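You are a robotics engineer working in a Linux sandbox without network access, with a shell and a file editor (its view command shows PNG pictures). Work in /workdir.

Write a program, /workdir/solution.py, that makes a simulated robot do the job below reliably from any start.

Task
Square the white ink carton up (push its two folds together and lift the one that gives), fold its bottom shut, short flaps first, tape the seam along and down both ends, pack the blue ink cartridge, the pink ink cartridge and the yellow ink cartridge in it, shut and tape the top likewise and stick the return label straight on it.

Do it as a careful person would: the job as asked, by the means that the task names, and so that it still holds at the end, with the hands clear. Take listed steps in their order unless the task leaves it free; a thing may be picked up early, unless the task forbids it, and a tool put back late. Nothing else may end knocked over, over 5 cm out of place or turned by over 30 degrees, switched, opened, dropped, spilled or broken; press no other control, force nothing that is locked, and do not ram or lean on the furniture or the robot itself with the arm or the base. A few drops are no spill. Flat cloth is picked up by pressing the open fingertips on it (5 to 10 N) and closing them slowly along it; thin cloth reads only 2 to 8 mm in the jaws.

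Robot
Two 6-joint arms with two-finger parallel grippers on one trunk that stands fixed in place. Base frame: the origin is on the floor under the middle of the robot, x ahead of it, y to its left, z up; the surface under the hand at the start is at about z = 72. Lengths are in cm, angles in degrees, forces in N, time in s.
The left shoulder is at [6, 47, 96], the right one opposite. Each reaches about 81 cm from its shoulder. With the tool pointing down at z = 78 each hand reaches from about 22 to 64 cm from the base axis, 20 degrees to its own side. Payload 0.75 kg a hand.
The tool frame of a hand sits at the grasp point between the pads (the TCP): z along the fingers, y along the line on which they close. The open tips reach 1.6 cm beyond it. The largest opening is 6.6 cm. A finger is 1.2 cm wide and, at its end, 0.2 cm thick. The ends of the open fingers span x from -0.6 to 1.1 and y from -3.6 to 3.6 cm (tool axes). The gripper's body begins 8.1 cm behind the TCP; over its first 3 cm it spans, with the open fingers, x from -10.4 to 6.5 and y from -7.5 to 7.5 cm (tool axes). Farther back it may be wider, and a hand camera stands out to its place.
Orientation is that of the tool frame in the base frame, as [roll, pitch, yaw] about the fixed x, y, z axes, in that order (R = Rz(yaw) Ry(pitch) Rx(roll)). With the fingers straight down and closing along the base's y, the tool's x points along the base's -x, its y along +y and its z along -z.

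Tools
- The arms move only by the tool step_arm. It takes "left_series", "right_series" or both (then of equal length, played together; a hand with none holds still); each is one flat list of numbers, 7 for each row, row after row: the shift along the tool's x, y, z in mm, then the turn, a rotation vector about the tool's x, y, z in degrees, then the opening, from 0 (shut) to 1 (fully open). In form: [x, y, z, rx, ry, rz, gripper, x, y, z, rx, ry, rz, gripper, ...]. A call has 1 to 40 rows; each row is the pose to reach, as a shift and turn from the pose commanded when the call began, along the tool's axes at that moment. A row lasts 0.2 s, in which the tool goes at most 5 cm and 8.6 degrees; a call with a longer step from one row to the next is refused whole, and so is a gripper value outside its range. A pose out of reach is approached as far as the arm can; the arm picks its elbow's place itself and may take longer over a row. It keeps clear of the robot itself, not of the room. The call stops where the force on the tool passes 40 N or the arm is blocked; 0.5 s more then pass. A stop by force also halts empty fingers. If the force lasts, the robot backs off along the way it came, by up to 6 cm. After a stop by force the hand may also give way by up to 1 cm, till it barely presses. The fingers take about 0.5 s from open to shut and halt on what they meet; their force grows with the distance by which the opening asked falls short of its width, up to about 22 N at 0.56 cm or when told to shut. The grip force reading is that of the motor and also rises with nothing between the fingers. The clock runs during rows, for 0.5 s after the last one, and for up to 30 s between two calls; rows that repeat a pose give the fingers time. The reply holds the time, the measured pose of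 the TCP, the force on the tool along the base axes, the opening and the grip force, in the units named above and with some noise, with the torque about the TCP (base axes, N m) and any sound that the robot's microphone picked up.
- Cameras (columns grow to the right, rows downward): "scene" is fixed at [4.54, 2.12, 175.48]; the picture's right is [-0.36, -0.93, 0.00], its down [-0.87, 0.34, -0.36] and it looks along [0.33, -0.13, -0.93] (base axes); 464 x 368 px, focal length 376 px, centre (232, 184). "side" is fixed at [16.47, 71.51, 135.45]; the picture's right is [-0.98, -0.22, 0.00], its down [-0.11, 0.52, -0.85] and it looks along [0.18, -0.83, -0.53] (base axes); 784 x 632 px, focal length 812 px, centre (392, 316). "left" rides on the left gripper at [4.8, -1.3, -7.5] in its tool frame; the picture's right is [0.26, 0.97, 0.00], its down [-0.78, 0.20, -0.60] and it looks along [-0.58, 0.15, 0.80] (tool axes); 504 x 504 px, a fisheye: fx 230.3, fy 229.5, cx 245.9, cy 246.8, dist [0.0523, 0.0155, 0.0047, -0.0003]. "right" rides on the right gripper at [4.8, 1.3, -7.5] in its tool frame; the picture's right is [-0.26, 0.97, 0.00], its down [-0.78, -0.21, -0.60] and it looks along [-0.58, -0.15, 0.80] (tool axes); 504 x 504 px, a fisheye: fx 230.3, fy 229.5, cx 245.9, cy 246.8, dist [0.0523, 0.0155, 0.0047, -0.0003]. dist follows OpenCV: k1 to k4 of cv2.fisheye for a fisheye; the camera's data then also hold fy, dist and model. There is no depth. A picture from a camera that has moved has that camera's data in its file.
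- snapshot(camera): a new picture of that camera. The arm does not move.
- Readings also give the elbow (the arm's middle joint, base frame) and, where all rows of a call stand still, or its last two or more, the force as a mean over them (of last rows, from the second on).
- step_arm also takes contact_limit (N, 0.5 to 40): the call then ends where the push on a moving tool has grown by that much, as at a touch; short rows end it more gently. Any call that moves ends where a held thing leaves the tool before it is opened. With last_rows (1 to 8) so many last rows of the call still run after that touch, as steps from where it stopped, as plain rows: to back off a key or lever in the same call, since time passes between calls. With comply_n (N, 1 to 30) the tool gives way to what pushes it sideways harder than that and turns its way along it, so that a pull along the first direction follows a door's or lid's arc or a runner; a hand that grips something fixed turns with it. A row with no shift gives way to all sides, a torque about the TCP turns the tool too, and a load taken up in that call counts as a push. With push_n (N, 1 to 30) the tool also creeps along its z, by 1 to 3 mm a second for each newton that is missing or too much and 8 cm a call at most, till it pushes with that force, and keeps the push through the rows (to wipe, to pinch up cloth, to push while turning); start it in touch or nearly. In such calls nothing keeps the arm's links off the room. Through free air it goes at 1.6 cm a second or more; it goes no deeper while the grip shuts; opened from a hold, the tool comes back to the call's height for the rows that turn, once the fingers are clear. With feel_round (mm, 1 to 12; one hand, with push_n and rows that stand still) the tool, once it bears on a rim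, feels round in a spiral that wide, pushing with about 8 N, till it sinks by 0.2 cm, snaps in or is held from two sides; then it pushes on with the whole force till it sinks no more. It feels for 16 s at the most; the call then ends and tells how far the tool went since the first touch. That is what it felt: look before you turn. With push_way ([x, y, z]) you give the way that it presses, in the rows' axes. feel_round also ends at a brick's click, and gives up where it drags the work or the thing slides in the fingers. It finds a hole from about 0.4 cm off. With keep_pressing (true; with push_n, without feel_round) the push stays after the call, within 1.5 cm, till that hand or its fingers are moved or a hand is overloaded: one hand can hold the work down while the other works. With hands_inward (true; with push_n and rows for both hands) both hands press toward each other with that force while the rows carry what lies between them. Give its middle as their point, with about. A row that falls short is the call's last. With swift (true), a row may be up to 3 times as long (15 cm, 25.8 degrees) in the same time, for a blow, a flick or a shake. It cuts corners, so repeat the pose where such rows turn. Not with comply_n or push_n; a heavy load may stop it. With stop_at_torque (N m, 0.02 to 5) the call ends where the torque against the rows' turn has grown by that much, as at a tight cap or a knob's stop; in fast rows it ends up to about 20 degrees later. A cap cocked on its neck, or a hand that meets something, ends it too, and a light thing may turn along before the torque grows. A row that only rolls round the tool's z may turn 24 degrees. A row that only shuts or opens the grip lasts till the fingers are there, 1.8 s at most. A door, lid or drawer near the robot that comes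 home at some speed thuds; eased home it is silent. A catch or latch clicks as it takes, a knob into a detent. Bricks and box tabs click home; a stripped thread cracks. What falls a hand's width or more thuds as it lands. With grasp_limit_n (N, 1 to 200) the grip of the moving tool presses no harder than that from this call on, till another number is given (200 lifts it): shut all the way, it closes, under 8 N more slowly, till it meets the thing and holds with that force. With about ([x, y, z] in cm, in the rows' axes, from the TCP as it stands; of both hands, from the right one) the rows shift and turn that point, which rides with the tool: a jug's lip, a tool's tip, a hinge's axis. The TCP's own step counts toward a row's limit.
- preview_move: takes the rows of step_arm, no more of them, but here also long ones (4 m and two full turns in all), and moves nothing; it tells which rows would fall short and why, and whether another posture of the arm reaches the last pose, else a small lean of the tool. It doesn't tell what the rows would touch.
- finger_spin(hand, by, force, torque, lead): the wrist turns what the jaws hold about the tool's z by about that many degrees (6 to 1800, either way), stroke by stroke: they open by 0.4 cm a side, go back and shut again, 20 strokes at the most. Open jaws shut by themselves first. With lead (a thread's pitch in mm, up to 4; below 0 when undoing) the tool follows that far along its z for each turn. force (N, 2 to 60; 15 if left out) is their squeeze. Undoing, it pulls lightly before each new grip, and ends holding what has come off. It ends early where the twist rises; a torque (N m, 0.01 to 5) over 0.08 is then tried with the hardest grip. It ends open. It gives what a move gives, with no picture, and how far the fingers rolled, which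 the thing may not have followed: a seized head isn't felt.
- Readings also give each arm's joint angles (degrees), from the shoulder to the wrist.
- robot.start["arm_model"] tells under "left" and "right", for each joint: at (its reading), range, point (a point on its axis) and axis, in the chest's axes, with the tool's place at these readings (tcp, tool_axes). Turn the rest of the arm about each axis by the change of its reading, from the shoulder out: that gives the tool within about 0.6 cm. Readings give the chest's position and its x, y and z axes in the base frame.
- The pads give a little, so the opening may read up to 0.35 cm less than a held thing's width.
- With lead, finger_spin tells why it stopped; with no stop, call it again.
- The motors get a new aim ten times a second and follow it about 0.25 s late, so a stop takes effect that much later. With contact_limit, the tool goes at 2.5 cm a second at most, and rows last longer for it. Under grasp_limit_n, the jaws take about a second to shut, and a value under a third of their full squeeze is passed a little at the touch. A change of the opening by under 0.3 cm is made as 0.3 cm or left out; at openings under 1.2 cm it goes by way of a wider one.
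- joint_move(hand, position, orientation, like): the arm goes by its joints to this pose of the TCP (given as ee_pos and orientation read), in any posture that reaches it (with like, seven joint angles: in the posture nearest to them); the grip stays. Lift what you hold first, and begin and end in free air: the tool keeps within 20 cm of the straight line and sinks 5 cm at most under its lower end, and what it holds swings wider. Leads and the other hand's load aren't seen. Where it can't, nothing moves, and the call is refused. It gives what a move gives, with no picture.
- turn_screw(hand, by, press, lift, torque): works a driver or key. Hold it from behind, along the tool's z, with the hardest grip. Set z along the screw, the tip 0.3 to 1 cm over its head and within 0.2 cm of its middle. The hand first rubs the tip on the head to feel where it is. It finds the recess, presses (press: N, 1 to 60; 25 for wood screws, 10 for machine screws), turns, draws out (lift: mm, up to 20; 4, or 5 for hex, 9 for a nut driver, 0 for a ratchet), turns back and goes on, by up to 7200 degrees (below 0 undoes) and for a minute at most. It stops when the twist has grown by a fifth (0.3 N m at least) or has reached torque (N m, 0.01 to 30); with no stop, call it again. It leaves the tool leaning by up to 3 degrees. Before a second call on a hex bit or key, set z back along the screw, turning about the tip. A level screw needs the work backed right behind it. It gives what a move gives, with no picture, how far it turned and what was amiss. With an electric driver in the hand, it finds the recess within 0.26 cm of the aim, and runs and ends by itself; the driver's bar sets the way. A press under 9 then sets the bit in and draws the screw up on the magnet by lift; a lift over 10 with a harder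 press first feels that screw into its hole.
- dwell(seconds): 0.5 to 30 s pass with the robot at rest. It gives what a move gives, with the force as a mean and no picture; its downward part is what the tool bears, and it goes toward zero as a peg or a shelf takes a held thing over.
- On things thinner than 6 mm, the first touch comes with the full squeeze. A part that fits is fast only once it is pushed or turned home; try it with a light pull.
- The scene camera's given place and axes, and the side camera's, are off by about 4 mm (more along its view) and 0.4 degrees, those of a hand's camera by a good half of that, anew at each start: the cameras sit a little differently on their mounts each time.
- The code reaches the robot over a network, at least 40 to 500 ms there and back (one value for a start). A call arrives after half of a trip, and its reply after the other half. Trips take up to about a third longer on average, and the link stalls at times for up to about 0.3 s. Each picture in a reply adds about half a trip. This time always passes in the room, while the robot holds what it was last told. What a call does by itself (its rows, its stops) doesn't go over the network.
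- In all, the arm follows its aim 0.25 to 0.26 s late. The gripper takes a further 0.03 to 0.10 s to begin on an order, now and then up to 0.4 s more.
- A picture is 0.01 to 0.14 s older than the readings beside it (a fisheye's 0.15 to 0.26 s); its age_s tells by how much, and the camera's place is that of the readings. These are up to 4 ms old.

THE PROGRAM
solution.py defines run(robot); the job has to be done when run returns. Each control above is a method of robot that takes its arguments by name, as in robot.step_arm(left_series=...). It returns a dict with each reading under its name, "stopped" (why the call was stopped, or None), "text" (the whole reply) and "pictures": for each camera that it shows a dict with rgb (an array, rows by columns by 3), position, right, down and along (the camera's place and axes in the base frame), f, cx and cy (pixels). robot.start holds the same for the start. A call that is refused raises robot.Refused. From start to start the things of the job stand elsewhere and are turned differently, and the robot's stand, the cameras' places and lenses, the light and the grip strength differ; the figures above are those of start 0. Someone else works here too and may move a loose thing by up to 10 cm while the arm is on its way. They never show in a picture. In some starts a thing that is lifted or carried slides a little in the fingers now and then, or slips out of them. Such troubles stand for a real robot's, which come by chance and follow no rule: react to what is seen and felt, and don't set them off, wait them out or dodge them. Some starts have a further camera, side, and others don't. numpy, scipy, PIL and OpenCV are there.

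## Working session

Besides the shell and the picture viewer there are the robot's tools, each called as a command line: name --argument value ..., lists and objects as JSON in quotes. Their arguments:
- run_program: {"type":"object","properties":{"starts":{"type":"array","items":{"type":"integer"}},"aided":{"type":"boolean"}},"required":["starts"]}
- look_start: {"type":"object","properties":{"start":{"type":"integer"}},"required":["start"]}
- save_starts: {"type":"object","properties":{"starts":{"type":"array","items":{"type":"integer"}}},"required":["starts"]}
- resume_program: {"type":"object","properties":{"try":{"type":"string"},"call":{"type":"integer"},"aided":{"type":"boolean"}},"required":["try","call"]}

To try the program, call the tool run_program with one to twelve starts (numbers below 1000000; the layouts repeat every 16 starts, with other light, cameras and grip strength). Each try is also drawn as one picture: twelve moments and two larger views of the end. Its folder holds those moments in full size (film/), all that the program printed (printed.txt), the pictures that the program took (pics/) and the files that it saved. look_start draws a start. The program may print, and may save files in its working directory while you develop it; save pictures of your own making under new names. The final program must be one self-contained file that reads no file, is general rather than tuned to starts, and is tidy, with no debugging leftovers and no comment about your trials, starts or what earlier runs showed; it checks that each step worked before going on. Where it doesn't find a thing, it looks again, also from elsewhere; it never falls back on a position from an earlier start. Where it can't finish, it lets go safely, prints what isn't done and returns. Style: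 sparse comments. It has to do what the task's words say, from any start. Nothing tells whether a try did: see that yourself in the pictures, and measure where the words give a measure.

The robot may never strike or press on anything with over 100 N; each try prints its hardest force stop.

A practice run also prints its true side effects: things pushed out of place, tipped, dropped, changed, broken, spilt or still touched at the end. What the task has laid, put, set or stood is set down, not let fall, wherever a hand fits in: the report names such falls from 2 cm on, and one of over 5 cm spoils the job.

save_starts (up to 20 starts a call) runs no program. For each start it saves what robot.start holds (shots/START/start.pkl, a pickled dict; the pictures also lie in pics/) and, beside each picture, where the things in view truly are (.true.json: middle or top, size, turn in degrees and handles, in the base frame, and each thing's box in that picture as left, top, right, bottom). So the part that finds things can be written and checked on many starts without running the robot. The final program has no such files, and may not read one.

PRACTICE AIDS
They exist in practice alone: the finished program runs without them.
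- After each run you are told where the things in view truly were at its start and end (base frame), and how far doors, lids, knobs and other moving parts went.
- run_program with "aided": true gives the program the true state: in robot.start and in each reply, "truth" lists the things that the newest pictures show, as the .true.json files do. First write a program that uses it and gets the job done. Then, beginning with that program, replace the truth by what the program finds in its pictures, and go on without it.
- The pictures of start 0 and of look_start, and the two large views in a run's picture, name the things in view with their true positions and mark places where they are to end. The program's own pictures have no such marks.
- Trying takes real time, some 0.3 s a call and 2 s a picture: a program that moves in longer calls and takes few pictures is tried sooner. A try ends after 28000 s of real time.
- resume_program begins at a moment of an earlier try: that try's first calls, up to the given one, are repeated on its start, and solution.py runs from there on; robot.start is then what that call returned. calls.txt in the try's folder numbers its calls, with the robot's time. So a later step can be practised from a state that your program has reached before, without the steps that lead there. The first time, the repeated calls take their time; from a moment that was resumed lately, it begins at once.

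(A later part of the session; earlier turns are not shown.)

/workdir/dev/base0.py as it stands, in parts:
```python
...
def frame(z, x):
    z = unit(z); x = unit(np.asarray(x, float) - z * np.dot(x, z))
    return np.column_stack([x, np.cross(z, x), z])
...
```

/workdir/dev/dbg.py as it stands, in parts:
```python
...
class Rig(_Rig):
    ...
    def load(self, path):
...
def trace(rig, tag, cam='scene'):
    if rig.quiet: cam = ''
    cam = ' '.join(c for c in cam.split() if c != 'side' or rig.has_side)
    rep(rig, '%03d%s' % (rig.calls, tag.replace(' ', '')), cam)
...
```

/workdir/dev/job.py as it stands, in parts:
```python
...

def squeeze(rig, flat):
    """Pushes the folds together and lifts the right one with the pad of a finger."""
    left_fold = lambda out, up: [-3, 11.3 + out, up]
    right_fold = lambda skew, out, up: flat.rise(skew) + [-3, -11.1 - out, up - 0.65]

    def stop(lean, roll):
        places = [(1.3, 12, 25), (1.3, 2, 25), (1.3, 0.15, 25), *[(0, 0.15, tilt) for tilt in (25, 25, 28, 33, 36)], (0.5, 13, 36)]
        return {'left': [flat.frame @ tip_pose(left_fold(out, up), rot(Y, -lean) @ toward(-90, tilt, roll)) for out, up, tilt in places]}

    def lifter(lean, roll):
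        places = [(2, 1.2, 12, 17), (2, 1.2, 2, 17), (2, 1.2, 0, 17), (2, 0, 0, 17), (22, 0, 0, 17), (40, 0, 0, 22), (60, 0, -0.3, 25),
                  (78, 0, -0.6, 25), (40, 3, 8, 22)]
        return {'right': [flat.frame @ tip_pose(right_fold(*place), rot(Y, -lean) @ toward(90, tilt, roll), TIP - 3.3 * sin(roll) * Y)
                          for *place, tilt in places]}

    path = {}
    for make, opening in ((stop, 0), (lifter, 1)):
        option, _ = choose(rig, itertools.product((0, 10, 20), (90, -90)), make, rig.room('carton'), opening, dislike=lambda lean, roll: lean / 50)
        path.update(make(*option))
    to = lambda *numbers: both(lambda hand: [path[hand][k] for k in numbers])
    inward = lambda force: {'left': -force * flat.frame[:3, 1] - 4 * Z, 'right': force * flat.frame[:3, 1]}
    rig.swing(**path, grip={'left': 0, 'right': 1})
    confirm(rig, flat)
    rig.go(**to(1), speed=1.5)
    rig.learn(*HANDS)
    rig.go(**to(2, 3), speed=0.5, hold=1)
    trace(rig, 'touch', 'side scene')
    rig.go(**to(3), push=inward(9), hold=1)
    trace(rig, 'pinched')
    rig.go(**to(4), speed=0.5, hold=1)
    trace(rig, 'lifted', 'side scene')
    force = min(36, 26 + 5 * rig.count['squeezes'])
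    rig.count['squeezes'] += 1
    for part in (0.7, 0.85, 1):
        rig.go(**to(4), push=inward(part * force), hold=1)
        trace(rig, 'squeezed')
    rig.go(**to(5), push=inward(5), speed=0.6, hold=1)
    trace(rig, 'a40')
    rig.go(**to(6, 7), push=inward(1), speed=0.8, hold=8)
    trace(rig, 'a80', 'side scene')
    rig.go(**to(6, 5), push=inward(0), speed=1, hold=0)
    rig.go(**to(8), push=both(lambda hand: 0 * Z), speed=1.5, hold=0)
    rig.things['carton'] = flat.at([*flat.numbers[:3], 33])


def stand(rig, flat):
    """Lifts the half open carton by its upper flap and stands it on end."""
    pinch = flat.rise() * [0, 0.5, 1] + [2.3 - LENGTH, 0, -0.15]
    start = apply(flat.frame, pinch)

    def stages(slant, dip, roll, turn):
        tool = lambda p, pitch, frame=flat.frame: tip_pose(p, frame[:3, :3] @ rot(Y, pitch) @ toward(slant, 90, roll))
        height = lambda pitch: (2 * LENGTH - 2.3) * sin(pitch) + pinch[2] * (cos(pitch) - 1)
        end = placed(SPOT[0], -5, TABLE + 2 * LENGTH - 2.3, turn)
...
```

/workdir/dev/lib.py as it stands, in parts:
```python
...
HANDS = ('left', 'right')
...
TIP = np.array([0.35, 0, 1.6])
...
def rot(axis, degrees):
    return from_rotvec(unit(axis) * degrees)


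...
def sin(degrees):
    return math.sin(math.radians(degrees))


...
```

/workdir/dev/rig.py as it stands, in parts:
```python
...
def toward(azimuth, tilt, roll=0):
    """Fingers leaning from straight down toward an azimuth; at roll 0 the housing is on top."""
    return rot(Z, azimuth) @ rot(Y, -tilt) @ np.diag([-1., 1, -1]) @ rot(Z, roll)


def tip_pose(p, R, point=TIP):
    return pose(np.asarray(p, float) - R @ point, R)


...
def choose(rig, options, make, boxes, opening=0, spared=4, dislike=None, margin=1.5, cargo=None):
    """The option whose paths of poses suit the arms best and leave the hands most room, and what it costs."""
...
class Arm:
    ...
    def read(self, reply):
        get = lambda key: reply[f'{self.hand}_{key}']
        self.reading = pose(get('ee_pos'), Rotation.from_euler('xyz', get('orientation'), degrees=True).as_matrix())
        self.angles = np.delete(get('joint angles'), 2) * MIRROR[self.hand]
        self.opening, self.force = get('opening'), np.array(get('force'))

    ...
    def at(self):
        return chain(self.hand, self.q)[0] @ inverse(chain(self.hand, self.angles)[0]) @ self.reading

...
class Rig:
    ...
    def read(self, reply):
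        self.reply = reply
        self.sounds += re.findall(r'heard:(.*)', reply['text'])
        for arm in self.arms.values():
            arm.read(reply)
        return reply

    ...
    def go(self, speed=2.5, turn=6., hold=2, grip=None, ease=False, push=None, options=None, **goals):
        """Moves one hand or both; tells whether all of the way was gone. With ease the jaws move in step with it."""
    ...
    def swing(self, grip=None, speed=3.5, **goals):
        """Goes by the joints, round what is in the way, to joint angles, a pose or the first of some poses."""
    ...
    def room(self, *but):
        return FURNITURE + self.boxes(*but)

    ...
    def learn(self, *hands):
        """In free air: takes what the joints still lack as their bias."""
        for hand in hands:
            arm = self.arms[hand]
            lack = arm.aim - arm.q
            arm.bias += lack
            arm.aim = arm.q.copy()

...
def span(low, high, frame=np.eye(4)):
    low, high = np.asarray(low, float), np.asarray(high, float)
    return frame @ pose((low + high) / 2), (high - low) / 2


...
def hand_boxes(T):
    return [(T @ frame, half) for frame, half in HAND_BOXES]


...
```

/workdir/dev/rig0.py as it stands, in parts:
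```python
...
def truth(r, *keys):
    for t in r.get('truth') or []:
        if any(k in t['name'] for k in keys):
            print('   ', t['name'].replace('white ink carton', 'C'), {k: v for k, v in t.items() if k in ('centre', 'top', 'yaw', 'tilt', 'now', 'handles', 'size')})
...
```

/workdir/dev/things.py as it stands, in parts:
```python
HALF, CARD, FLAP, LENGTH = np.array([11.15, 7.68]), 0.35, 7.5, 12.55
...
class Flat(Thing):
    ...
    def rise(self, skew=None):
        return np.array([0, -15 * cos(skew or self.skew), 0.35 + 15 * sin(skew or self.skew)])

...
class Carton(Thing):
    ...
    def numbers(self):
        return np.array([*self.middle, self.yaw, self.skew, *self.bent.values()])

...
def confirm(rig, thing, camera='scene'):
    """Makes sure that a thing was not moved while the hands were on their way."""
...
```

```bash
cd /workdir; ls runs/070_start0 | head -80 | tr '\n' ' '; cat dev/sheet.py; cat dev/crop.py; cut -c1-230 runs/070_start3/out.txt | sed -n 1,70p
```

```text
035drawn_scene.pkl 035drawn_scene.png 044touch_scene.pkl 044touch_scene.png 044touch_side.pkl 044touch_side.png 047pinched_scene.pkl 047pinched_scene.png 049lifted_scene.pkl 049lifted_scene.png 049lifted_side.pkl 049lifted_side.png 052squeezed_scene.pkl 052squeezed_scene.png 054squeezed_scene.pkl 054squeezed_scene.png 056squeezed_scene.pkl 056squeezed_scene.png 058a40_scene.pkl 058a40_scene.png 060a80_scene.pkl 060a80_scene.png 060a80_side.pkl 060a80_side.png 070touch_scene.pkl 070touch_scene.png 070touch_side.pkl 070touch_side.png 073pinched_scene.pkl 073pinched_scene.png 075lifted_scene.pkl 075lifted_scene.png 075lifted_side.pkl 075lifted_side.png 078squeezed_scene.pkl 078squeezed_scene.png 080squeezed_scene.pkl 080squeezed_scene.png 082squeezed_scene.pkl 082squeezed_scene.png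 084a40_scene.pkl 084a40_scene.png 086a80_scene.pkl 086a80_scene.png 086a80_side.pkl 086a80_side.png 096touch_scene.pkl 096touch_scene.png 096touch_side.pkl 096touch_side.png 099pinched_scene.pkl 099pinched_scene.png 101lifted_scene.pkl 101lifted_scene.png 101lifted_side.pkl 101lifted_side.png 104squeezed_scene.pkl 104squeezed_scene.png 106squeezed_scene.pkl 106squeezed_scene.png 108squeezed_scene.pkl 108squeezed_scene.png 110a40_scene.pkl 110a40_scene.png 112a80_scene.pkl 112a80_scene.png 112a80_side.pkl 112a80_side.png 123drawn_scene.pkl 123drawn_scene.png 132touch_scene.pkl 132touch_scene.png 132touch_side.pkl 132touch_side.png 135pinched_scene.pkl 135pinched_scene.png 137lifted_scene.pkl 137lifted_scene.png 137lifted_side.pkl 137lifted_side.png import sys,glob,os,cv2,numpy as np
# usage: sheet.py out cols scale files...
out,cols,h=sys.argv[1],int(sys.argv[2]),int(sys.argv[3])
fs=sys.argv[4:]
ims=[]
for f in fs:
    im=cv2.imread(f); s=h/im.shape[0]
    im=cv2.resize(im,None,fx=s,fy=s,interpolation=cv2.INTER_CUBIC if s>1 else cv2.INTER_AREA)
    cv2.putText(im,os.path.basename(f)[:-4],(3,14),0,0.5,(0,255,255),1)
    ims.append(im)
w=max(i.shape[1] for i in ims); hh=max(i.shape[0] for i in ims)
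rows=(len(ims)+cols-1)//cols
W=np.zeros((rows*hh,cols*w,3),np.uint8)
for k,i in enumerate(ims): W[k//cols*hh:k//cols*hh+i.shape[0],k%cols*w:k%cols*w+i.shape[1]]=i
cv2.imwrite(out,W)
import sys,os,cv2,numpy as np
# crop.py out cols x0 y0 x1 y1 scale files
out,cols=sys.argv[1],int(sys.argv[2]); x0,y0,x1,y1=map(int,sys.argv[3:7]); s=float(sys.argv[7]); ims=[]
for f in sys.argv[8:]:
    im=cv2.resize(cv2.imread(f)[y0:y1,x0:x1],None,fx=s,fy=s,interpolation=cv2.INTER_CUBIC)
    cv2.putText(im,os.path.basename(f)[:-4],(3,14),0,0.5,(0,255,255),1); ims.append(im)
ims+=[ims[0]*0]*(-len(ims)%cols)
cv2.imwrite(out,np.vstack([np.hstack(ims[i:i+cols]) for i in range(0,len(ims),cols)]))
#### 0 find the things
{'left': 467, 'right': 686} 0.01237279201691246 [ 0.67  0.25 -1.23 -0.49 -0.12  0.05] 
 [[ 0.24 -0.15 -0.07 -1.86 -1.05  2.33 -0.17  0.2   0.25 -0.32 -0.11 -0.08]
 [ 0.23  0.52 -0.57 -2.23  1.57  0.19  0.16  0.29 -0.33  0.21 -0.31  0.04]]
survey q0.86 leafle 69.3,-8.0,-0.5 | off -25.7,-8.0,-0.5 
survey q0.95 carton 47.5,3.1,-13.0,3.6 | off 2.5,3.1,-13.0 
survey q1.00 label 50.6,25.2,-2.3 err 0.3,-0.3,-2.3 | off 0.6,-4.8,-2.3 
survey q0.68 gun 60.0,-53.3,357.9 err -0.2,-0.5,-0.1 | off -0.0,-13.3,357.9 
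survey q0.92 blue c 29.3,-34.7,1.9 err -0.0,-0.7,-1.1 | off -15.7,-9.7,1.9 
survey q0.76 pink c 35.9,-34.5,-1.8 err -0.1,-0.5,0.2 | off -9.1,-9.5,-1.8 
survey q0.89 yellow 45.0,-33.0,103.9 err -0.2,-0.4,-2.1 | off 0.0,-8.0,103.9 
ck after 0 28 t 63 real 72
#### 1 square the carton up
find q0.95 carton 47.5,3.1,-13.0,3.6 | off 0.0,0.0,0.0 
  choose draw [340  14   0] 0.5
  choose draw [60  5  0] 0.2
confirm q0.94 carton 47.5,3.1,-13.0,3.0 err 0.0,-0.4,-0.4,1.0 | off -0.0,-0.0,-0.1 scene
035drawn l 41.7,11.7,73.0 lag -0.7,0.2,-0.2 F 3,0,9 | r 43.3,-18.4,73.2 lag -0.2,-0.1,-0.1 F -1,-2,4 |  C=[43.1, 4.2, 72.2]/-87/0 LW=2
ck round 38 t 94 real 102
find q0.95 carton 43.0,3.8,3.6,3.0 | off 0.5,-0.2,-0.4 
  choose squeeze [ 10 -90] 1.4
  choose squeeze [ 0 90] 0.2
confirm q0.95 carton 43.0,3.8,3.5,3.1 err 0.1,-0.4,-0.5,1.1 | off 0.0,-0.0,-0.0 scene
044touch l 39.5,15.4,72.2 lag -0.1,-0.4,-0.1 F -1,0,-0 | r 41.3,-19.1,73.1 lag 0.2,-0.2,0.1 F -2,-0,-0 |  LW=2
047pinched l 39.0,14.9,72.2 lag 0.3,0.0,-0.1 F -3,6,0 | r 41.2,-18.9,73.2 lag 0.3,-0.3,0.0 F 2,-4,-1 |  LW=2
049lifted l 39.2,15.0,72.2 lag 0.2,-0.1,-0.1 F -2,10,3 | r 41.2,-18.4,77.9 lag 0.2,0.2,0.4 F 2,-11,0 |  LW=2
052squeezed l 39.3,14.9,72.3 lag 0.1,-0.0,-0.1 F -2,17,-1 | r 41.3,-18.4,77.9 lag 0.1,0.3,0.4 F 0,-18,-0 |  LW=2
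054squeezed l 39.2,15.0,72.3 lag 0.1,-0.0,-0.1 F 0,23,4 | r 41.3,-18.4,78.0 lag 0.1,0.2,0.3 F 0,-25,1 |  LW=2
056squeezed l 39.3,14.9,72.3 lag 0.1,-0.0,-0.1 F -1,26,-1 | r 41.4,-18.4,78.0 lag -0.0,0.3,0.2 F 5,-27,2 |  LW=2
058a40 l 39.7,15.6,72.2 lag -0.4,-0.6,-0.1 F -1,14,9 | r 41.7,-17.0,82.2 lag -0.5,1.2,0.3 F 4,-13,2 |  LW=2
060a80 l 39.5,15.1,72.2 lag -0.2,-0.2,-0.1 F 4,2,5 | r 41.2,-8.1,87.2 lag -0.4,0.6,-0.1 F 2,-8,6 |  LW=2
ck round 64 t 151 real 175
find q0.95 carton 43.3,4.6,4.2,3.1 | off 0.3,0.7,0.6 
  choose squeeze [ 10 -90] 1.4
  choose squeeze [ 0 90] 0.2
confirm q0.95 carton 43.3,4.5,4.1,2.7 err 0.1,-0.4,-0.5,0.7 | off 0.0,-0.0,-0.1 scene
070touch l 39.6,15.8,72.3 lag -0.1,-0.2,-0.1 F -2,1,1 | r 41.8,-18.5,73.3 lag 0.1,-0.0,-0.1 F -4,-2,0 |  LW=2
073pinched l 39.5,15.5,72.3 lag 0.0,0.1,-0.1 F -2,6,2 | r 41.9,-18.3,73.4 lag 0.1,-0.2,-0.2 F -4,-8,-0 |  LW=2
075lifted l 39.5,15.6,72.2 lag -0.0,-0.0,-0.1 F -0,10,3 | r 42.1,-17.8,78.1 lag -0.2,0.4,0.2 F -0,-12,0 |  LW=2
078squeezed l 39.6,15.7,72.2 lag -0.1,-0.1,-0.1 F -0,25,7 | r 42.1,-17.7,78.2 lag -0.3,0.2,0.1 F 6,-23,1 |  LW=2
080squeezed l 39.4,15.8,72.2 lag 0.0,-0.2,-0.0 F -7,34,12 | r 42.2,-17.6,78.2 lag -0.3,0.1,0.0 F 7,-26,1 |  LW=2
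082squeezed l 39.5,15.6,72.2 lag 0.0,-0.0,-0.1 F -3,28,2 | r 42.3,-17.7,78.3 lag -0.4,0.2,0.0 F 6,-28,2 |  LW=2
084a40 l 39.9,16.2,72.2 lag -0.4,-0.6,-0.1 F -2,14,14 | r 42.4,-16.3,82.6 lag -0.6,1.2,-0.0 F 1,-14,3 |  LW=2
086a80 l 39.6,15.9,72.2 lag -0.1,-0.3,-0.1 F 1,3,8 | r 42.7,-8.5,88.0 lag -1.6,1.6,-0.8 F -1,-18,8 |  LW=2
ck round 90 t 208 real 253
find q0.95 carton 43.9,5.5,3.8,2.9 | off 0.6,0.9,-0.4 
  choose draw [320  14   0] 0.2
  choose draw [40 14  0] 0.2
confirm q0.94 carton 43.9,5.5,3.9,2.7 err 0.0,-0.3,-0.1,0.7 | off -0.0,0.0,0.1 scene
097drawn l 41.5,12.2,73.1 lag -0.6,-0.2,-0.3 F -3,7,6 | r 43.2,-18.3,73.4 lag -0.1,-0.2,-0.3 F -1,0,5 |  LW=2
ck round 100 t 236 real 280
find q0.95 carton 42.7,4.1,3.9,3.3 | off 0.2,0.1,-0.1 
  choose squeeze [ 10 -90] 1.5
  choose squeeze [ 0 90] 0.2
confirm q0.95 carton 42.7,4.1,3.8,3.1 err 0.0,-0.4,-0.2,1.1 | off 0.0,-0.0,-0.1 scene
106touch l 39.0,15.3,72.2 lag -0.1,-0.1,-0.1 F -3,0,1 | r 41.3,-18.8,73.2 lag -0.1,-0.2,-0.0 F 4,2,-1 |  LW=2
109pinched l 38.9,15.0,72.3 lag -0.0,0.2,-0.2 F 1,7,0 | r 41.3,-18.8,73.2 lag -0.1,-0.2,-0.0 F 2,-7,-2 |  LW=2
111lifted l 39.0,15.2,72.3 lag -0.1,0.0,-0.1 F 1,10,0 | r 41.4,-18.2,78.2 lag -0.2,0.3,0.1 F 2,-10,0 |  LW=2
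114squeezed l 38.9,15.2,72.2 lag 0.0,-0.0,-0.1 F -2,26,1 | r 41.4,-18.0,78.2 lag -0.2,0.2,0.1 F 5,-25,2 |  LW=2
116squeezed l 38.9,15.3,72.2 lag 0.0,-0.1,-0.1 F -2,25,4 | r 41.4,-18.0,78.3 lag -0.3,0.2,0.0 F 4,-27,2 |  LW=2
118squeezed l 38.8,15.2,72.2 lag 0.1,-0.0,-0.1 F -2,32,-2 | r 41.7,-18.0,78.4 lag -0.6,0.1,-0.1 F 7,-32,2 |  LW=2
120a40 l 39.2,15.4,72.2 lag -0.3,-0.2,-0.1 F -1,6,2 | r 41.2,-15.9,82.6 lag -0.2,0.3,-0.0 F 0,-5,-1 |  LW=2
122a80 l 39.1,15.2,72.2 lag -0.2,-0.0,-0.1 F 1,1,4 | r 41.2,-7.8,87.6 lag -0.8,0.5,-0.4 F -0,-8,4 |  LW=2
ck round 126 t 294 real 357
find q0.95 carton 43.0,5.2,3.4,4.0 | off 0.4,1.1,-0.5 
  choose squeeze [ 10 -90] 1.4
  choose squeeze [ 0 90] 0.2
confirm q0.94 carton 43.1,5.2,3.4,3.4 err 0.0,-0.4,-0.6,1.4 | off 0.0,-0.0,0.0 scene
132touch l 39.6,16.5,72.2 lag -0.2,-0.2,-0.1 F -3,2,1 | r 41.4,-17.9,73.0 lag 0.0,0.1,0.2 F -4,-1,-1 |  LW=2
135pinched l 39.5,16.2,72.3 lag -0.2,0.2,-0.2 F -1,7,2 | r 41.3,-17.6,73.1 lag 0.1,-0.3,0.1 F 1,-5,-1 |  LW=2
```

```bash
cd /workdir; python3 dev/sheet.py /tmp/a.png 3 480 runs/070_start0/044touch_side.png runs/070_start0/049lifted_side.png runs/070_start0/060a80_side.png runs/070_start0/199lifted_side.png runs/070_start0/210a80_side.png runs/070_start0/174a80_side.png; cut -c1-200 runs/070_start0/out.txt | sed -n 120,175p | grep -v choose
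```

```text
234a40 l 38.0,15.1,72.2 lag 0.1,0.4,-0.1 F 2,-1,2 | r 41.7,-14.5,82.5 lag 0.5,-0.5,0.1 F 4,1,0 |  LW=36
236a80 l 38.0,15.4,72.2 lag 0.1,0.1,-0.1 F -3,0,6 | r 42.0,-7.9,88.0 lag -0.9,1.0,-0.8 F 1,-13,8 |  LW=43
ck round 240 t 482 real 606
find q0.95 carton 42.4,5.3,7.7,11.5 | off -0.1,0.6,0.0 
confirm q0.95 carton 42.4,5.3,8.0,11.0 err 0.2,-0.1,0.5,-0.8 | off 0.0,0.0,0.2 scene
246touch l 38.0,16.3,72.2 lag -0.1,-0.2,-0.0 F -1,2,2 | r 42.8,-18.0,73.5 lag -0.3,0.1,-0.3 F 1,1,1 |  LW=7
249pinched l 37.8,15.8,72.3 lag 0.2,0.3,-0.2 F -2,4,1 | r 42.3,-17.2,73.6 lag 0.2,-0.7,-0.4 F -2,-4,-1 |  LW=7
251lifted l 37.8,15.7,72.3 lag 0.2,0.3,-0.2 F -2,2,0 | r 42.0,-16.0,78.5 lag 0.4,-0.8,-0.3 F 2,-1,-1 |  LW=25
254squeezed l 37.7,15.5,72.4 lag 0.2,0.6,-0.2 F -4,18,0 | r 42.1,-15.9,78.8 lag 0.3,-0.9,-0.5 F -1,-19,5 |  LW=28
256squeezed l 37.7,15.4,72.4 lag 0.2,0.6,-0.2 F -3,18,-1 | r 42.2,-15.6,79.3 lag 0.2,-1.2,-1.1 F 1,-20,7 |  LW=31
258squeezed l 37.6,15.3,72.4 lag 0.3,0.8,-0.3 F -5,26,-2 | r 42.4,-15.3,80.0 lag 0.0,-1.5,-1.7 F 3,-25,12 |  LW=34
260a40 l 37.6,15.6,72.2 lag 0.3,0.5,-0.1 F 0,-0,3 | r 41.7,-14.1,82.8 lag 0.4,-0.4,-0.2 F -1,-2,-1 |  LW=34
262a80 l 37.9,16.0,72.2 lag 0.0,0.1,-0.0 F -3,5,8 | r 42.0,-7.2,88.1 lag -1.0,0.9,-0.9 F -2,-13,5 |  LW=44
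ck round 266 t 532 real 671
find q0.95 carton 42.6,5.9,8.4,12.2 | off 0.1,0.6,0.7 
confirm q0.95 carton 42.5,6.0,8.5,12.2 err 0.1,0.0,0.5,-0.5 | off -0.0,0.1,0.1 scene
272touch l 38.3,16.3,72.3 lag -0.3,0.2,-0.1 F -0,0,-1 | r 43.2,-17.3,73.2 lag -0.3,-0.0,-0.0 F 2,1,-1 |  LW=8
275pinched l 38.0,16.1,72.3 lag -0.1,0.5,-0.1 F -1,4,-1 | r 43.0,-17.0,73.2 lag -0.1,-0.3,-0.0 F -1,-8,0 |  LW=8
277lifted l 38.0,16.1,72.2 lag -0.0,0.5,-0.1 F -1,5,-0 | r 43.0,-15.8,78.4 lag -0.2,-0.4,-0.1 F 2,-5,0 |  LW=28
280squeezed l 37.9,16.0,72.2 lag 0.1,0.5,-0.1 F -3,23,0 | r 43.1,-15.6,78.8 lag -0.3,-0.6,-0.5 F 5,-19,7 |  LW=30
282squeezed l 37.9,15.9,72.3 lag 0.0,0.7,-0.1 F -2,21,-4 | r 43.1,-15.4,79.2 lag -0.3,-0.8,-1.0 F 4,-23,10 |  LW=33
284squeezed l 37.8,15.9,72.3 lag 0.1,0.7,-0.2 F -1,27,-4 | r 43.2,-15.2,79.5 lag -0.4,-1.0,-1.3 F 1,-28,11 |  LW=34
286a40 l 37.7,16.1,72.2 lag 0.2,0.5,-0.1 F -3,5,5 | r 42.5,-13.4,82.6 lag -0.0,-0.5,-0.1 F 4,0,1 |  C=[42.1, 5.7, 73.2]/-83/4 LW=40
288a80 l 38.0,16.4,72.2 lag -0.0,0.2,-0.1 F -4,4,4 | r 42.6,-6.6,87.7 lag -1.4,0.9,-0.5 F 5,-8,8 |  C=[42.5, 6.1, 74.0]/-81/6 LW=65
ck round 292 t 581 real 735
find q0.95 carton 42.5,6.1,8.6,24.6 | off -0.0,0.2,0.2 
confirm q0.94 carton 42.5,6.1,8.5,24.7 err 0.1,-0.1,0.5,0.5 | off -0.0,-0.0,-0.1 scene
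297astride l 29.6,52.8,107.8 lag 0.2,-0.8,0.2 F 0,0,-1 | r 33.2,-2.2,78.5 lag 0.2,0.0,-0.0 F -1,-2,-0 |  C=[42.7, 6.3, 72.2]/-81/0 LW=24
301pinched l 29.6,52.8,107.9 lag 0.2,-0.8,0.2 F 0,1,1 | r 34.0,-2.2,90.8 lag 0.2,-0.0,-0.1 F 1,2,-0 |  C=[44.4, 6.1, 72.2]/-79/0 LW=21
304hang l 29.6,52.8,107.9 lag 0.2,-0.8,0.2 F 0,-0,0 | r 46.9,-3.8,97.3 lag 0.0,-0.0,0.1 F -6,-2,-2 |  C=[44.4, 6.1, 72.2]/-79/0 LW=21
307down l 29.6,52.8,107.9 lag 0.2,-0.7,0.2 F 0,-0,0 | r 47.6,-4.0,94.2 lag -0.2,-0.0,0.0 F 2,1,-1 |  C=[44.4, 6.1, 72.2]/-79/0 LW=21
ck round 310 t 621 real 772
find q0.83 carton 38.8,-1.6,90.2,54.9,-39,-33,13,25 err -13.2,-9.2,-10.8,-35.1,nan,nan,nan,nan | off -3.2,3.4,-9.8 
confirm q0.81 carton 38.5,-1.9,90.0,52.0,-61,-67,24,23 err -10.0,-1.5,-11.0,31.1,nan,nan,nan,nan | off -0.3,-0.3,-0.1 scene
315skew54 l 33.4,12.0,85.2 lag 0.0,0.0,-0.3 F -0,1,2 | r 44.0,-15.2,84.9 lag 0.0,0.0,-0.0 F -0,1,-1 |  C=[44.4, 6.1, 72.2]/-79/0 LW=21
317skew75 l 33.9,10.7,85.0 lag 0.2,-0.1,-0.1 F 0,1,1 | r 43.4,-13.8,85.0 lag 0.1,0.0,-0.1 F -3,-1,-1 |  C=[44.4, 6.1, 72.2]/-79/0 LW=21
319skew95 l 34.6,9.0,85.0 lag 0.3,-0.1,-0.1 F -2,3,-1 | r 42.7,-12.2,85.1 lag 0.0,0.1,-0.2 F -0,-0,-0 |  C=[44.4, 6.1, 72.2]/-79/0 LW=21
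321skew116 l 35.4,7.1,85.0 lag 0.3,-0.0,-0.1 F -1,2,-1 | r 41.9,-10.4,85.0 lag 0.0,0.2,-0.1 F -1,-1,-0 |  C=[44.4, 6.1, 72.2]/-79/0 LW=21
323skew137 l 36.1,4.8,85.2 lag 0.3,0.1,-0.3 F 1,-2,-1 | r 41.1,-8.2,85.0 lag 0.0,0.0,-0.1 F -1,-1,-2 |  C=[44.4, 6.1, 72.2]/-79/0 LW=21
325skew113 l 35.2,7.2,84.9 lag 0.4,0.2,-0.0 F 1,-2,0 | r 42.0,-10.4,84.7 lag 0.0,-0.1,0.2 F 3,1,-2 |  C=[44.4, 6.1, 72.2]/-79/0 LW=21
327skew86 l 34.2,9.6,84.9 lag 0.3,0.2,-0.0 F 1,-2,-3 | r 43.0,-12.8,84.8 lag 0.1,-0.1,0.1 F 4,2,-1 |  C=[44.4, 6.1, 72.2]/-79/0 LW=21
ck round 329 t 661 real 806
FAILED it does not work out
```

View /tmp/a.png

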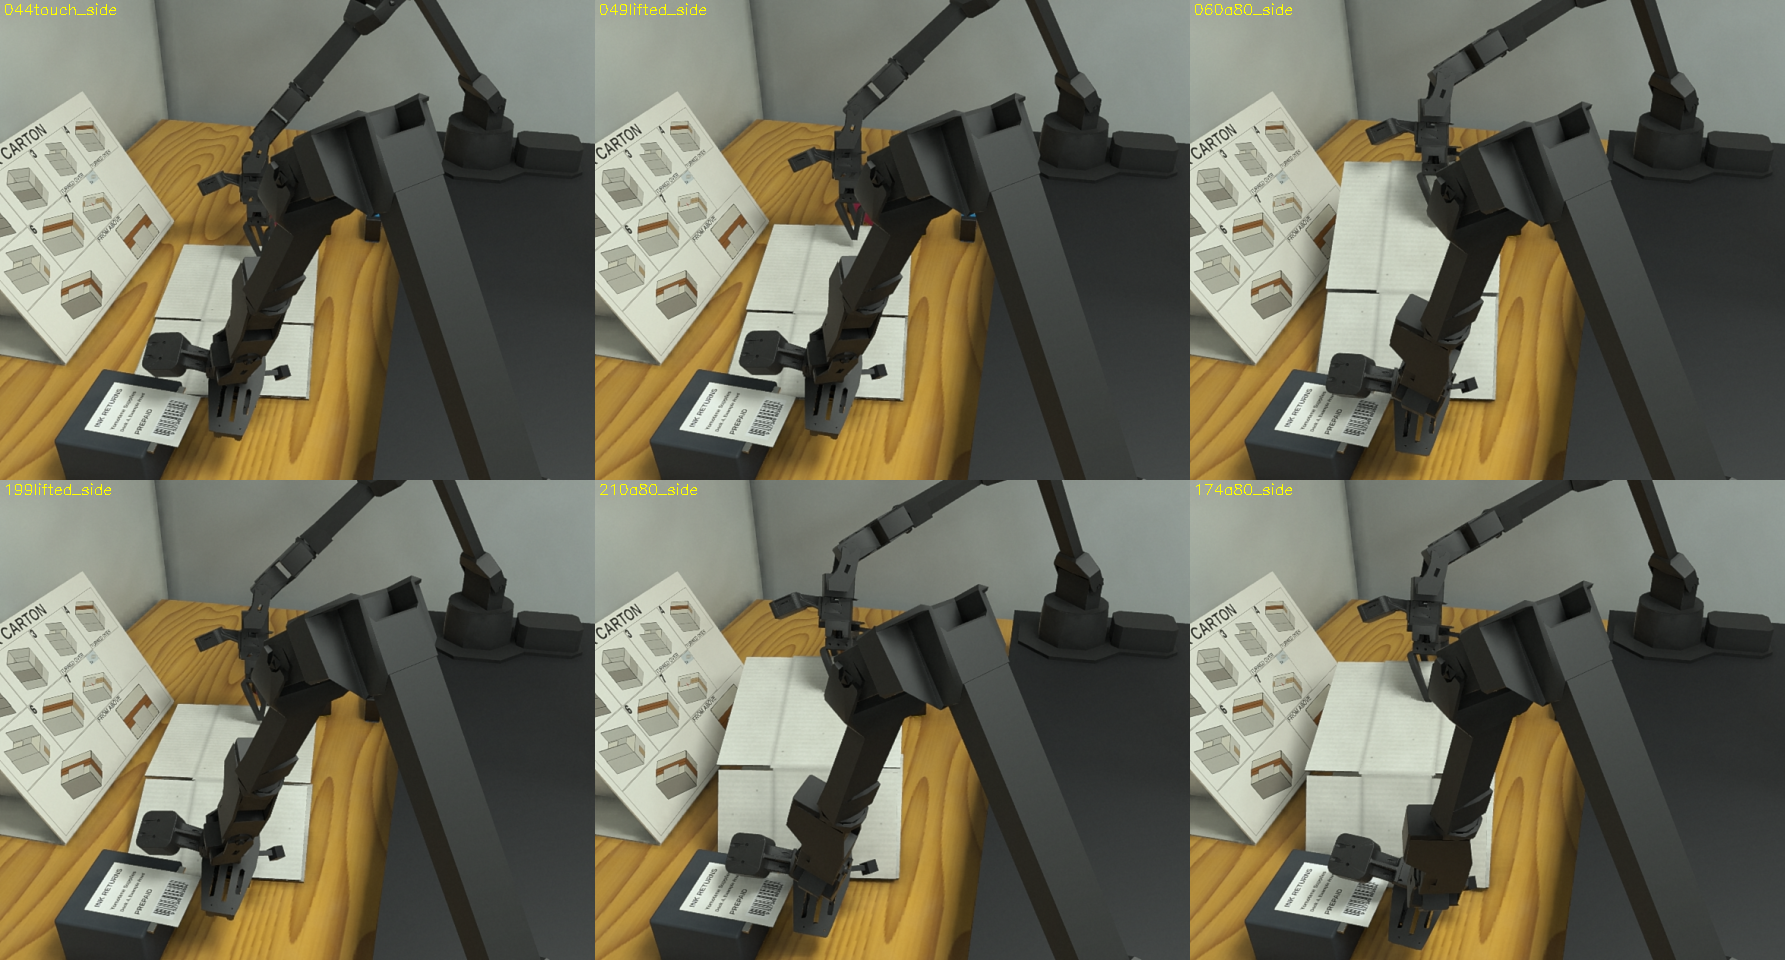

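```bash
cd /workdir; cat dev/env.py; grep -h "ck round" runs/070_start3/out.txt | head -2; grep -h "ck round" runs/070_start9/out.txt | head -3; sed -n 12,24p runs/070_start9/out.txt | cut -c1-200; grep -A3 "LW=2[0-9]" runs/070_start0/out.txt | grep "choose stand"; grep "choose stand" runs/070_start0/out.txt; python3 dev/sheet.py /tmp/a.png 3 480 runs/070_start0/297astride_s*.png runs/070_start0/301pinched_s*.png runs/070_start0/288a80_s*.png
```

```text
import sys, glob, pickle, json, os, time
os.chdir('/workdir')
for _f in ('lib', 'rig', 'calib', 'see', 'find', 'things', 'explain'):
    if os.path.exists(f'dev/{_f}.py'): exec(open(f'dev/{_f}.py').read())
np.set_printoptions(precision=2, suppress=True, linewidth=200)
def loadpic(f):
    d = pickle.load(open(f, 'rb'))
    c = Camera(d['pic']); c.__dict__.update(d['cam'])
    return c, d
def thing(d, name):
    return next((t for t in d['truth'] or [] if t['name'] == name), None)
def true_hold(d):
    t = thing(d, 'blue tape gun')
    if not t: return None
    c, h = apply(inverse(d['at']['right']), [t['centre'], t['handles'][0]])
    v = np.sign(c[1] - h[1]) * Y
    d = c - h
    u = unit([d[0], 0, d[2]])
    R = np.column_stack([u, v, np.cross(u, v)])
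    R = R @ rot(Z, math.degrees(math.atan2(d @ v, d @ u) - math.atan2(1.75, 9.35)))
    return pose(c - R @ [-14.15, 5.05, 0], R)
def ring(c, r, w, n=24):
    return np.array([[c[0] + r * cos(a), c[1] + r * sin(a), w] for a in np.linspace(0, 360, n, endpoint=False)])
def draw(im, cam, P, col=(0, 0, 255), s=1):
    for p in cam.project(P): cv2.circle(im, (int((p[0] + .5) * s * 8 - 4), int((p[1] + .5) * s * 8 - 4)), 8, col, -1, cv2.LINE_AA, 3)
def edges(box, n=20):
    F, h = box
    P = []
    for a in range(3):
        for s in itertools.product((-1, 1), repeat=2):
            for t in np.linspace(-1, 1, n): P.append(np.insert(np.array(s, float), a, t) * h)
    return apply(F, P)
def sheet(ims, cols, out='/tmp/a.png'):
    ims = list(ims) + [ims[0] * 0] * (-len(ims) % cols)
    cv2.imwrite(out, np.vstack([np.hstack(ims[i:i + cols]) for i in range(0, len(ims), cols)]))
class Fake:
    def __init__(s, q):
        s.arms = {h: Arm(h) for h in HANDS}
        for h, a in s.arms.items(): a.angles = np.array(q[h]); a.aim = a.angles
        s.things = {}; s.held = None
def shot(n):
    st = pickle.load(open(f'shots/{n}/start.pkl', 'rb'))
    T = {}
    for f in glob.glob(f'shots/{n}/pics/000_*.true.json'):
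        for t in json.load(open(f))['things']: T[t['name']] = t
    return Camera(st['pictures']['scene']), dict(truth=list(T.values()), q={h: np.delete(st[h + '_joint angles'], 2) * MIRROR[h] for h in HANDS})
def outlines(im, cam, solids, col=(0, 0, 255), s=1):
    for p in solids: cv2.polylines(im, [cv2.convexHull(np.int32(((cam.project(p) + .5) * s - .5) * 8))], True, col, 1, cv2.LINE_AA, 3)
ck round 38 t 94 real 102
ck round 64 t 151 real 175
ck round 38 t 82 real 97
ck round 64 t 130 real 157
ck round 90 t 178 real 222
ck after 0 28 t 53 real 69
#### 1 square the carton up
find q0.96 carton 45.4,0.7,-19.8,5.9 | off 0.0,0.0,0.0 
  choose draw [340  14   0] 0.5
  choose draw [60  5  0] 0.2
confirm q0.94 carton 45.4,0.6,-19.9,6.0 err -0.6,0.1,0.0,4.0 | off -0.0,-0.0,-0.0 scene
035drawn l 40.6,11.8,73.3 lag -0.3,-0.0,-0.5 F 0,-1,9 | r 44.6,-18.4,73.3 lag 0.1,0.0,-0.2 F -4,-3,12 |  C=[43.2, 4.0, 72.3]/-82/1 LW=2
ck round 38 t 82 real 97
find q0.95 carton 42.6,4.1,7.7,5.6 | off 0.1,0.1,-0.3 
  choose squeeze [  0 -90] 0.3
  choose squeeze [ 0 90] 1.4
confirm q0.95 carton 42.6,4.1,7.7,5.6 err -0.7,0.1,-0.3,3.6 | off 0.0,0.0,0.0 scene
044touch l 38.0,15.0,72.2 lag 0.1,-0.1,-0.0 F -1,2,1 | r 42.7,-19.1,73.3 lag -0.0,0.0,-0.1 F -1,-0,-0 |  LW=2
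  choose stand [ 50  32 -90  10] 2.1
```

View /tmp/a.png

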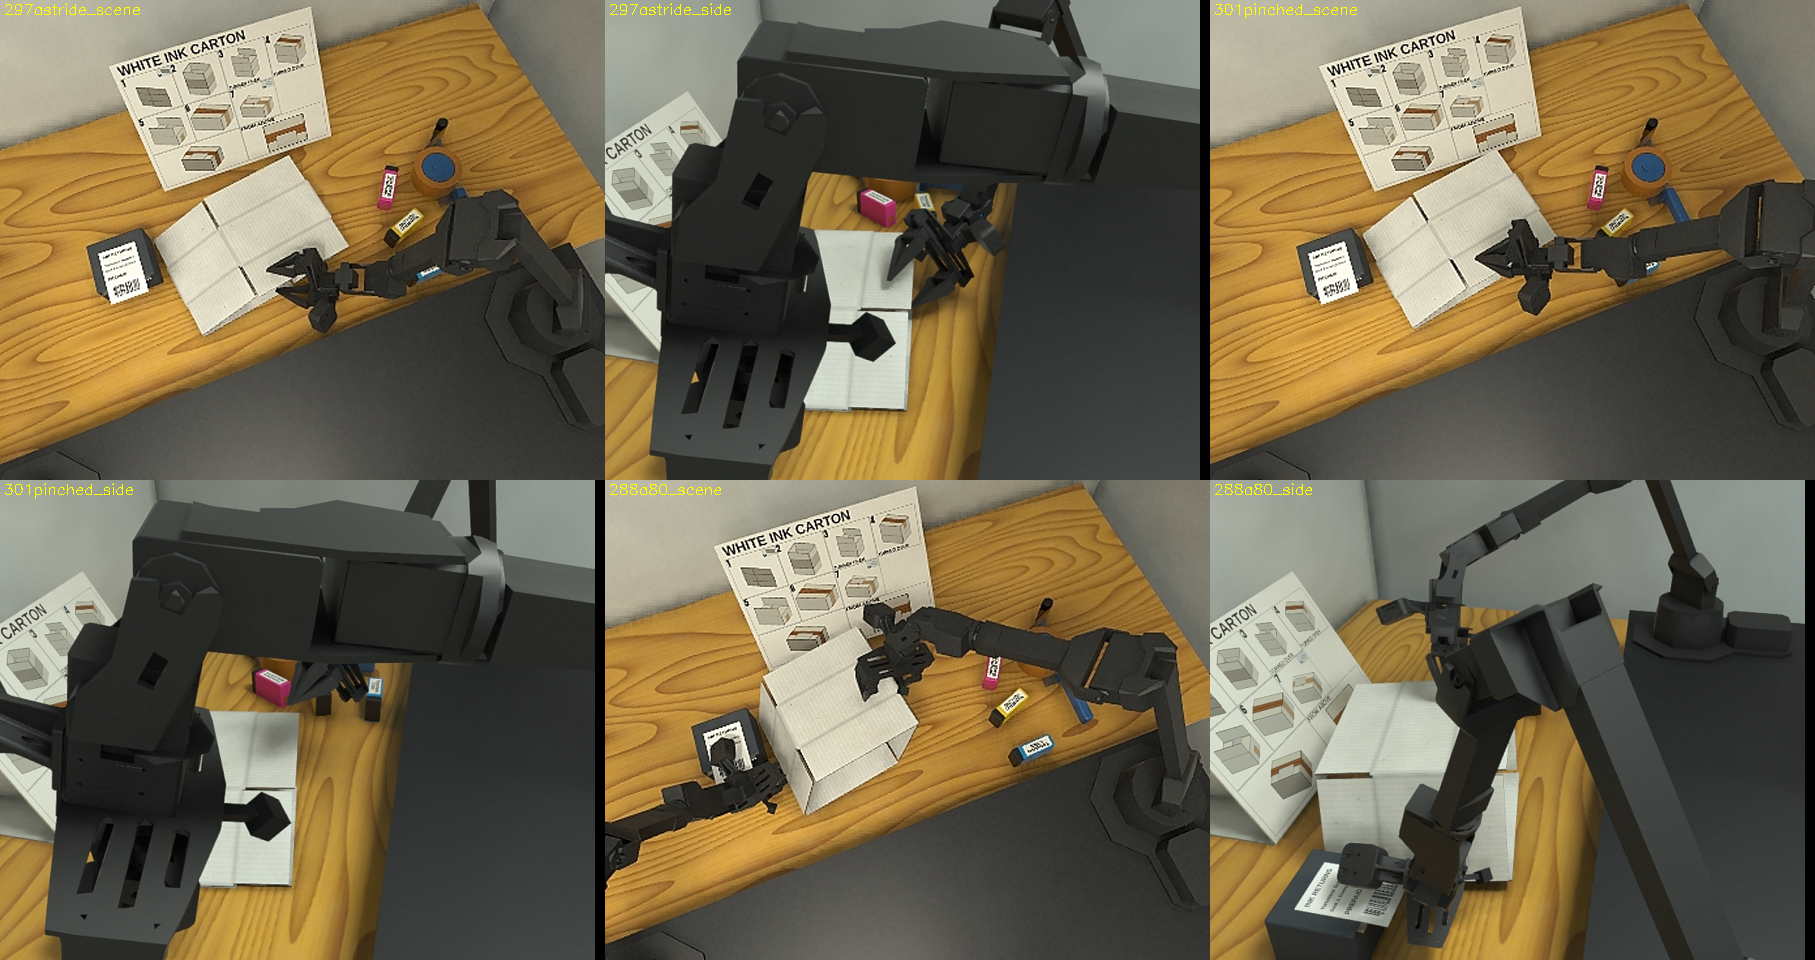

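```bash
cd /workdir; cat >> dev/env.py <<'EOF'
exec(open('dev/job.py').read()); exec(open('dev/truth.py').read())
def offline(path, q=None):
    d = pickle.load(open('/workdir/runs/' + path, 'rb'))
    rig = object.__new__(Rig)
    rig.arms = {h: Arm(h) for h in HANDS}; rig.left, rig.right = rig.arms.values()
    for h, a in rig.arms.items(): a.__dict__.update(d['arms'][h])
    rig.__dict__.update(d['more'])
    def unpack(p):
        if p:
            t = object.__new__(globals()[p[0]]); t.__dict__.update(p[1]); return t
    rig.things = {n: unpack(p) for n, p in d['things'].items()}
    rig.home, rig.doubted = unpack(d['home']), unpack(d['doubted'])
    return rig
class Stop(Exception): pass
def dry(rig, step, *a):
    """Runs a step's planning only."""
    def stop(*a, **k): raise Stop
    rig.swing = stop
    try: step(rig, *a)
    except Stop: pass
EOF
python3 - <<'EOF'
import re
s = open('/workdir/dev/job.py').read()
a, b = s.index('def squeeze('), s.index('def stand(')
new = '''def squeeze(rig, flat):
    """Pins the lower layer by its flap's jutting edge, pushes the right fold toward the left one and lifts it with a finger's pad."""
    level, shove = (0.72, 0.5, 0.95)[rig.count['squeezes'] % 3], 0.8
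    rig.count['squeezes'] += 1

    def lifter(lean, roll):
        places = [(2, 1.3, 12, 20), (2, 1.3, 2, 20), (2, 1.3, 0, 20), (2, -0.1, 0, 20), (10, -0.2, 0, 22), (24, -0.3, 0, 25), (45, -0.3, -0.4, 28),
                  (70, 0, -0.9, 28), (95, 0, -1.2, 28), (40, 3, 8, 25)]
        return {'right': [flat.frame @ tip_pose(flat.rise(skew) + [shove - 3.5, -11.1 - out, up - 0.65], rot(Y, -lean) @ toward(90, tilt, roll),
                                                TIP - 3.3 * sin(roll) * Y) for skew, out, up, tilt in places]}

    def pin(*orientation):
        places = [(-2, 10), (-2, 2.5), (-2, level), (shove, level), (shove + 0.4, 0.45), (-2.5, 10)]
        return {'left': [flat.frame @ tip_pose([x - LENGTH, -0.5, z], toward(*orientation)) for x, z in places]}

    right = lifter(*choose(rig, itertools.product((0, 10, 20), (90, -90)), lifter, rig.room('carton'), 1, dislike=lambda lean, roll: lean / 50)[0])['right']
    boxes = [*rig.room('carton'), span([shove - LENGTH, -12, 0], [LENGTH, 13, 16], flat.frame), *hand_boxes(right[3]), *hand_boxes(right[8])]
    left = pin(*choose(rig, itertools.product(range(-40, 21, 5), (30, 34, 38, 42), (90, -90)), pin, boxes, spared=3, margin=1,
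                       dislike=lambda azimuth, tilt, roll: abs(azimuth) / 50 - tilt / 50)[0])['left']
    rig.swing(left=left, right=right, grip={'left': 0, 'right': 1})
    confirm(rig, flat)
    rig.go(left=left[1], right=right[1], speed=1.5)
    rig.learn(*HANDS)
    rig.go(left=left[2:4], speed=0.5, hold=0)
    rig.go(left=left[4], speed=0.1, push={'left': -10 * Z}, hold=1)
    trace(rig, 'pinned', 'side scene left')
    rig.go(right=right[2:4], speed=0.5, hold=0)
    rig.go(right=right[3], push={'right': 3 * flat.frame[:3, 1]}, hold=1)
    trace(rig, 'touch')
    rig.go(right=right[4:6], speed=0.5, hold=0)
    trace(rig, 'a24', 'side scene')
    rig.go(right=right[6:9], push={'right': flat.frame[:3, 1]}, speed=0.8, hold=8)
    trace(rig, 'a95', 'side scene')
    rig.go(right=[right[7], right[6], right[9]], push={'right': 0 * Z}, speed=1.2, hold=0)
    rig.go(left=left[5], push={'left': 0 * Z}, speed=1.5, hold=0)
    rig.things['carton'] = flat.at([*flat.numbers[:3], 38])


'''
open('/workdir/dev/job.py', 'w').write(s[:a] + new + s[b:])
EOF
cat > /tmp/t5.py <<'EOF'
exec(open('/workdir/dev/env.py').read())
for s in (0, 3, 9):
    rig = offline(f'070_start{s}/ck_38.pkl')
    dry(rig, squeeze, rig.things['carton'])
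    for skew in (25, 38, 45, 55):
        dry(rig, stand, rig.things['carton'].at(np.r_[rig.things['carton'].numbers[:3] + [0.8, 0, 0], skew]))
EOF
python3 /tmp/t5.py
```

```text
  choose squeeze [ 0 90] 0.1
  choose squeeze [ 0 42 90] 5.1 | l strain 0.6 platform@1 -0.5 8@4 -0.0
  choose stand [ 50  32 -90  10] 1.9
  choose stand [ 50  20 -90  10] 1.4
  choose stand [ 50  20 -90  10] 1.4
  choose stand [ 50  20 -90  10] 1.4
  choose squeeze [ 0 90] 0.1
  choose squeeze [ 0 42 90] 5.5 | l strain 0.4 platform@1 -0.6 8@4 -0.0
  choose stand [ 50  32 -90  10] 2.1
  choose stand [ 50  20 -90  10] 1.4
  choose stand [ 50  20 -90  10] 1.4
  choose stand [ 50  20 -90  10] 1.4
  choose squeeze [ 0 90] 3.4 | r strain 0.1 yellow cartridge@2 -0.1
  choose squeeze [ 0 42 90] 5.1 | l strain 0.5 platform@1 -0.5 8@4 -0.0
  choose stand [ 50  32 -90  10] 1.8
  choose stand [ 50  20 -90  10] 1.3
  choose stand [ 50  20 -90  10] 1.3
  choose stand [ 50  20 -90  10] 1.3
```

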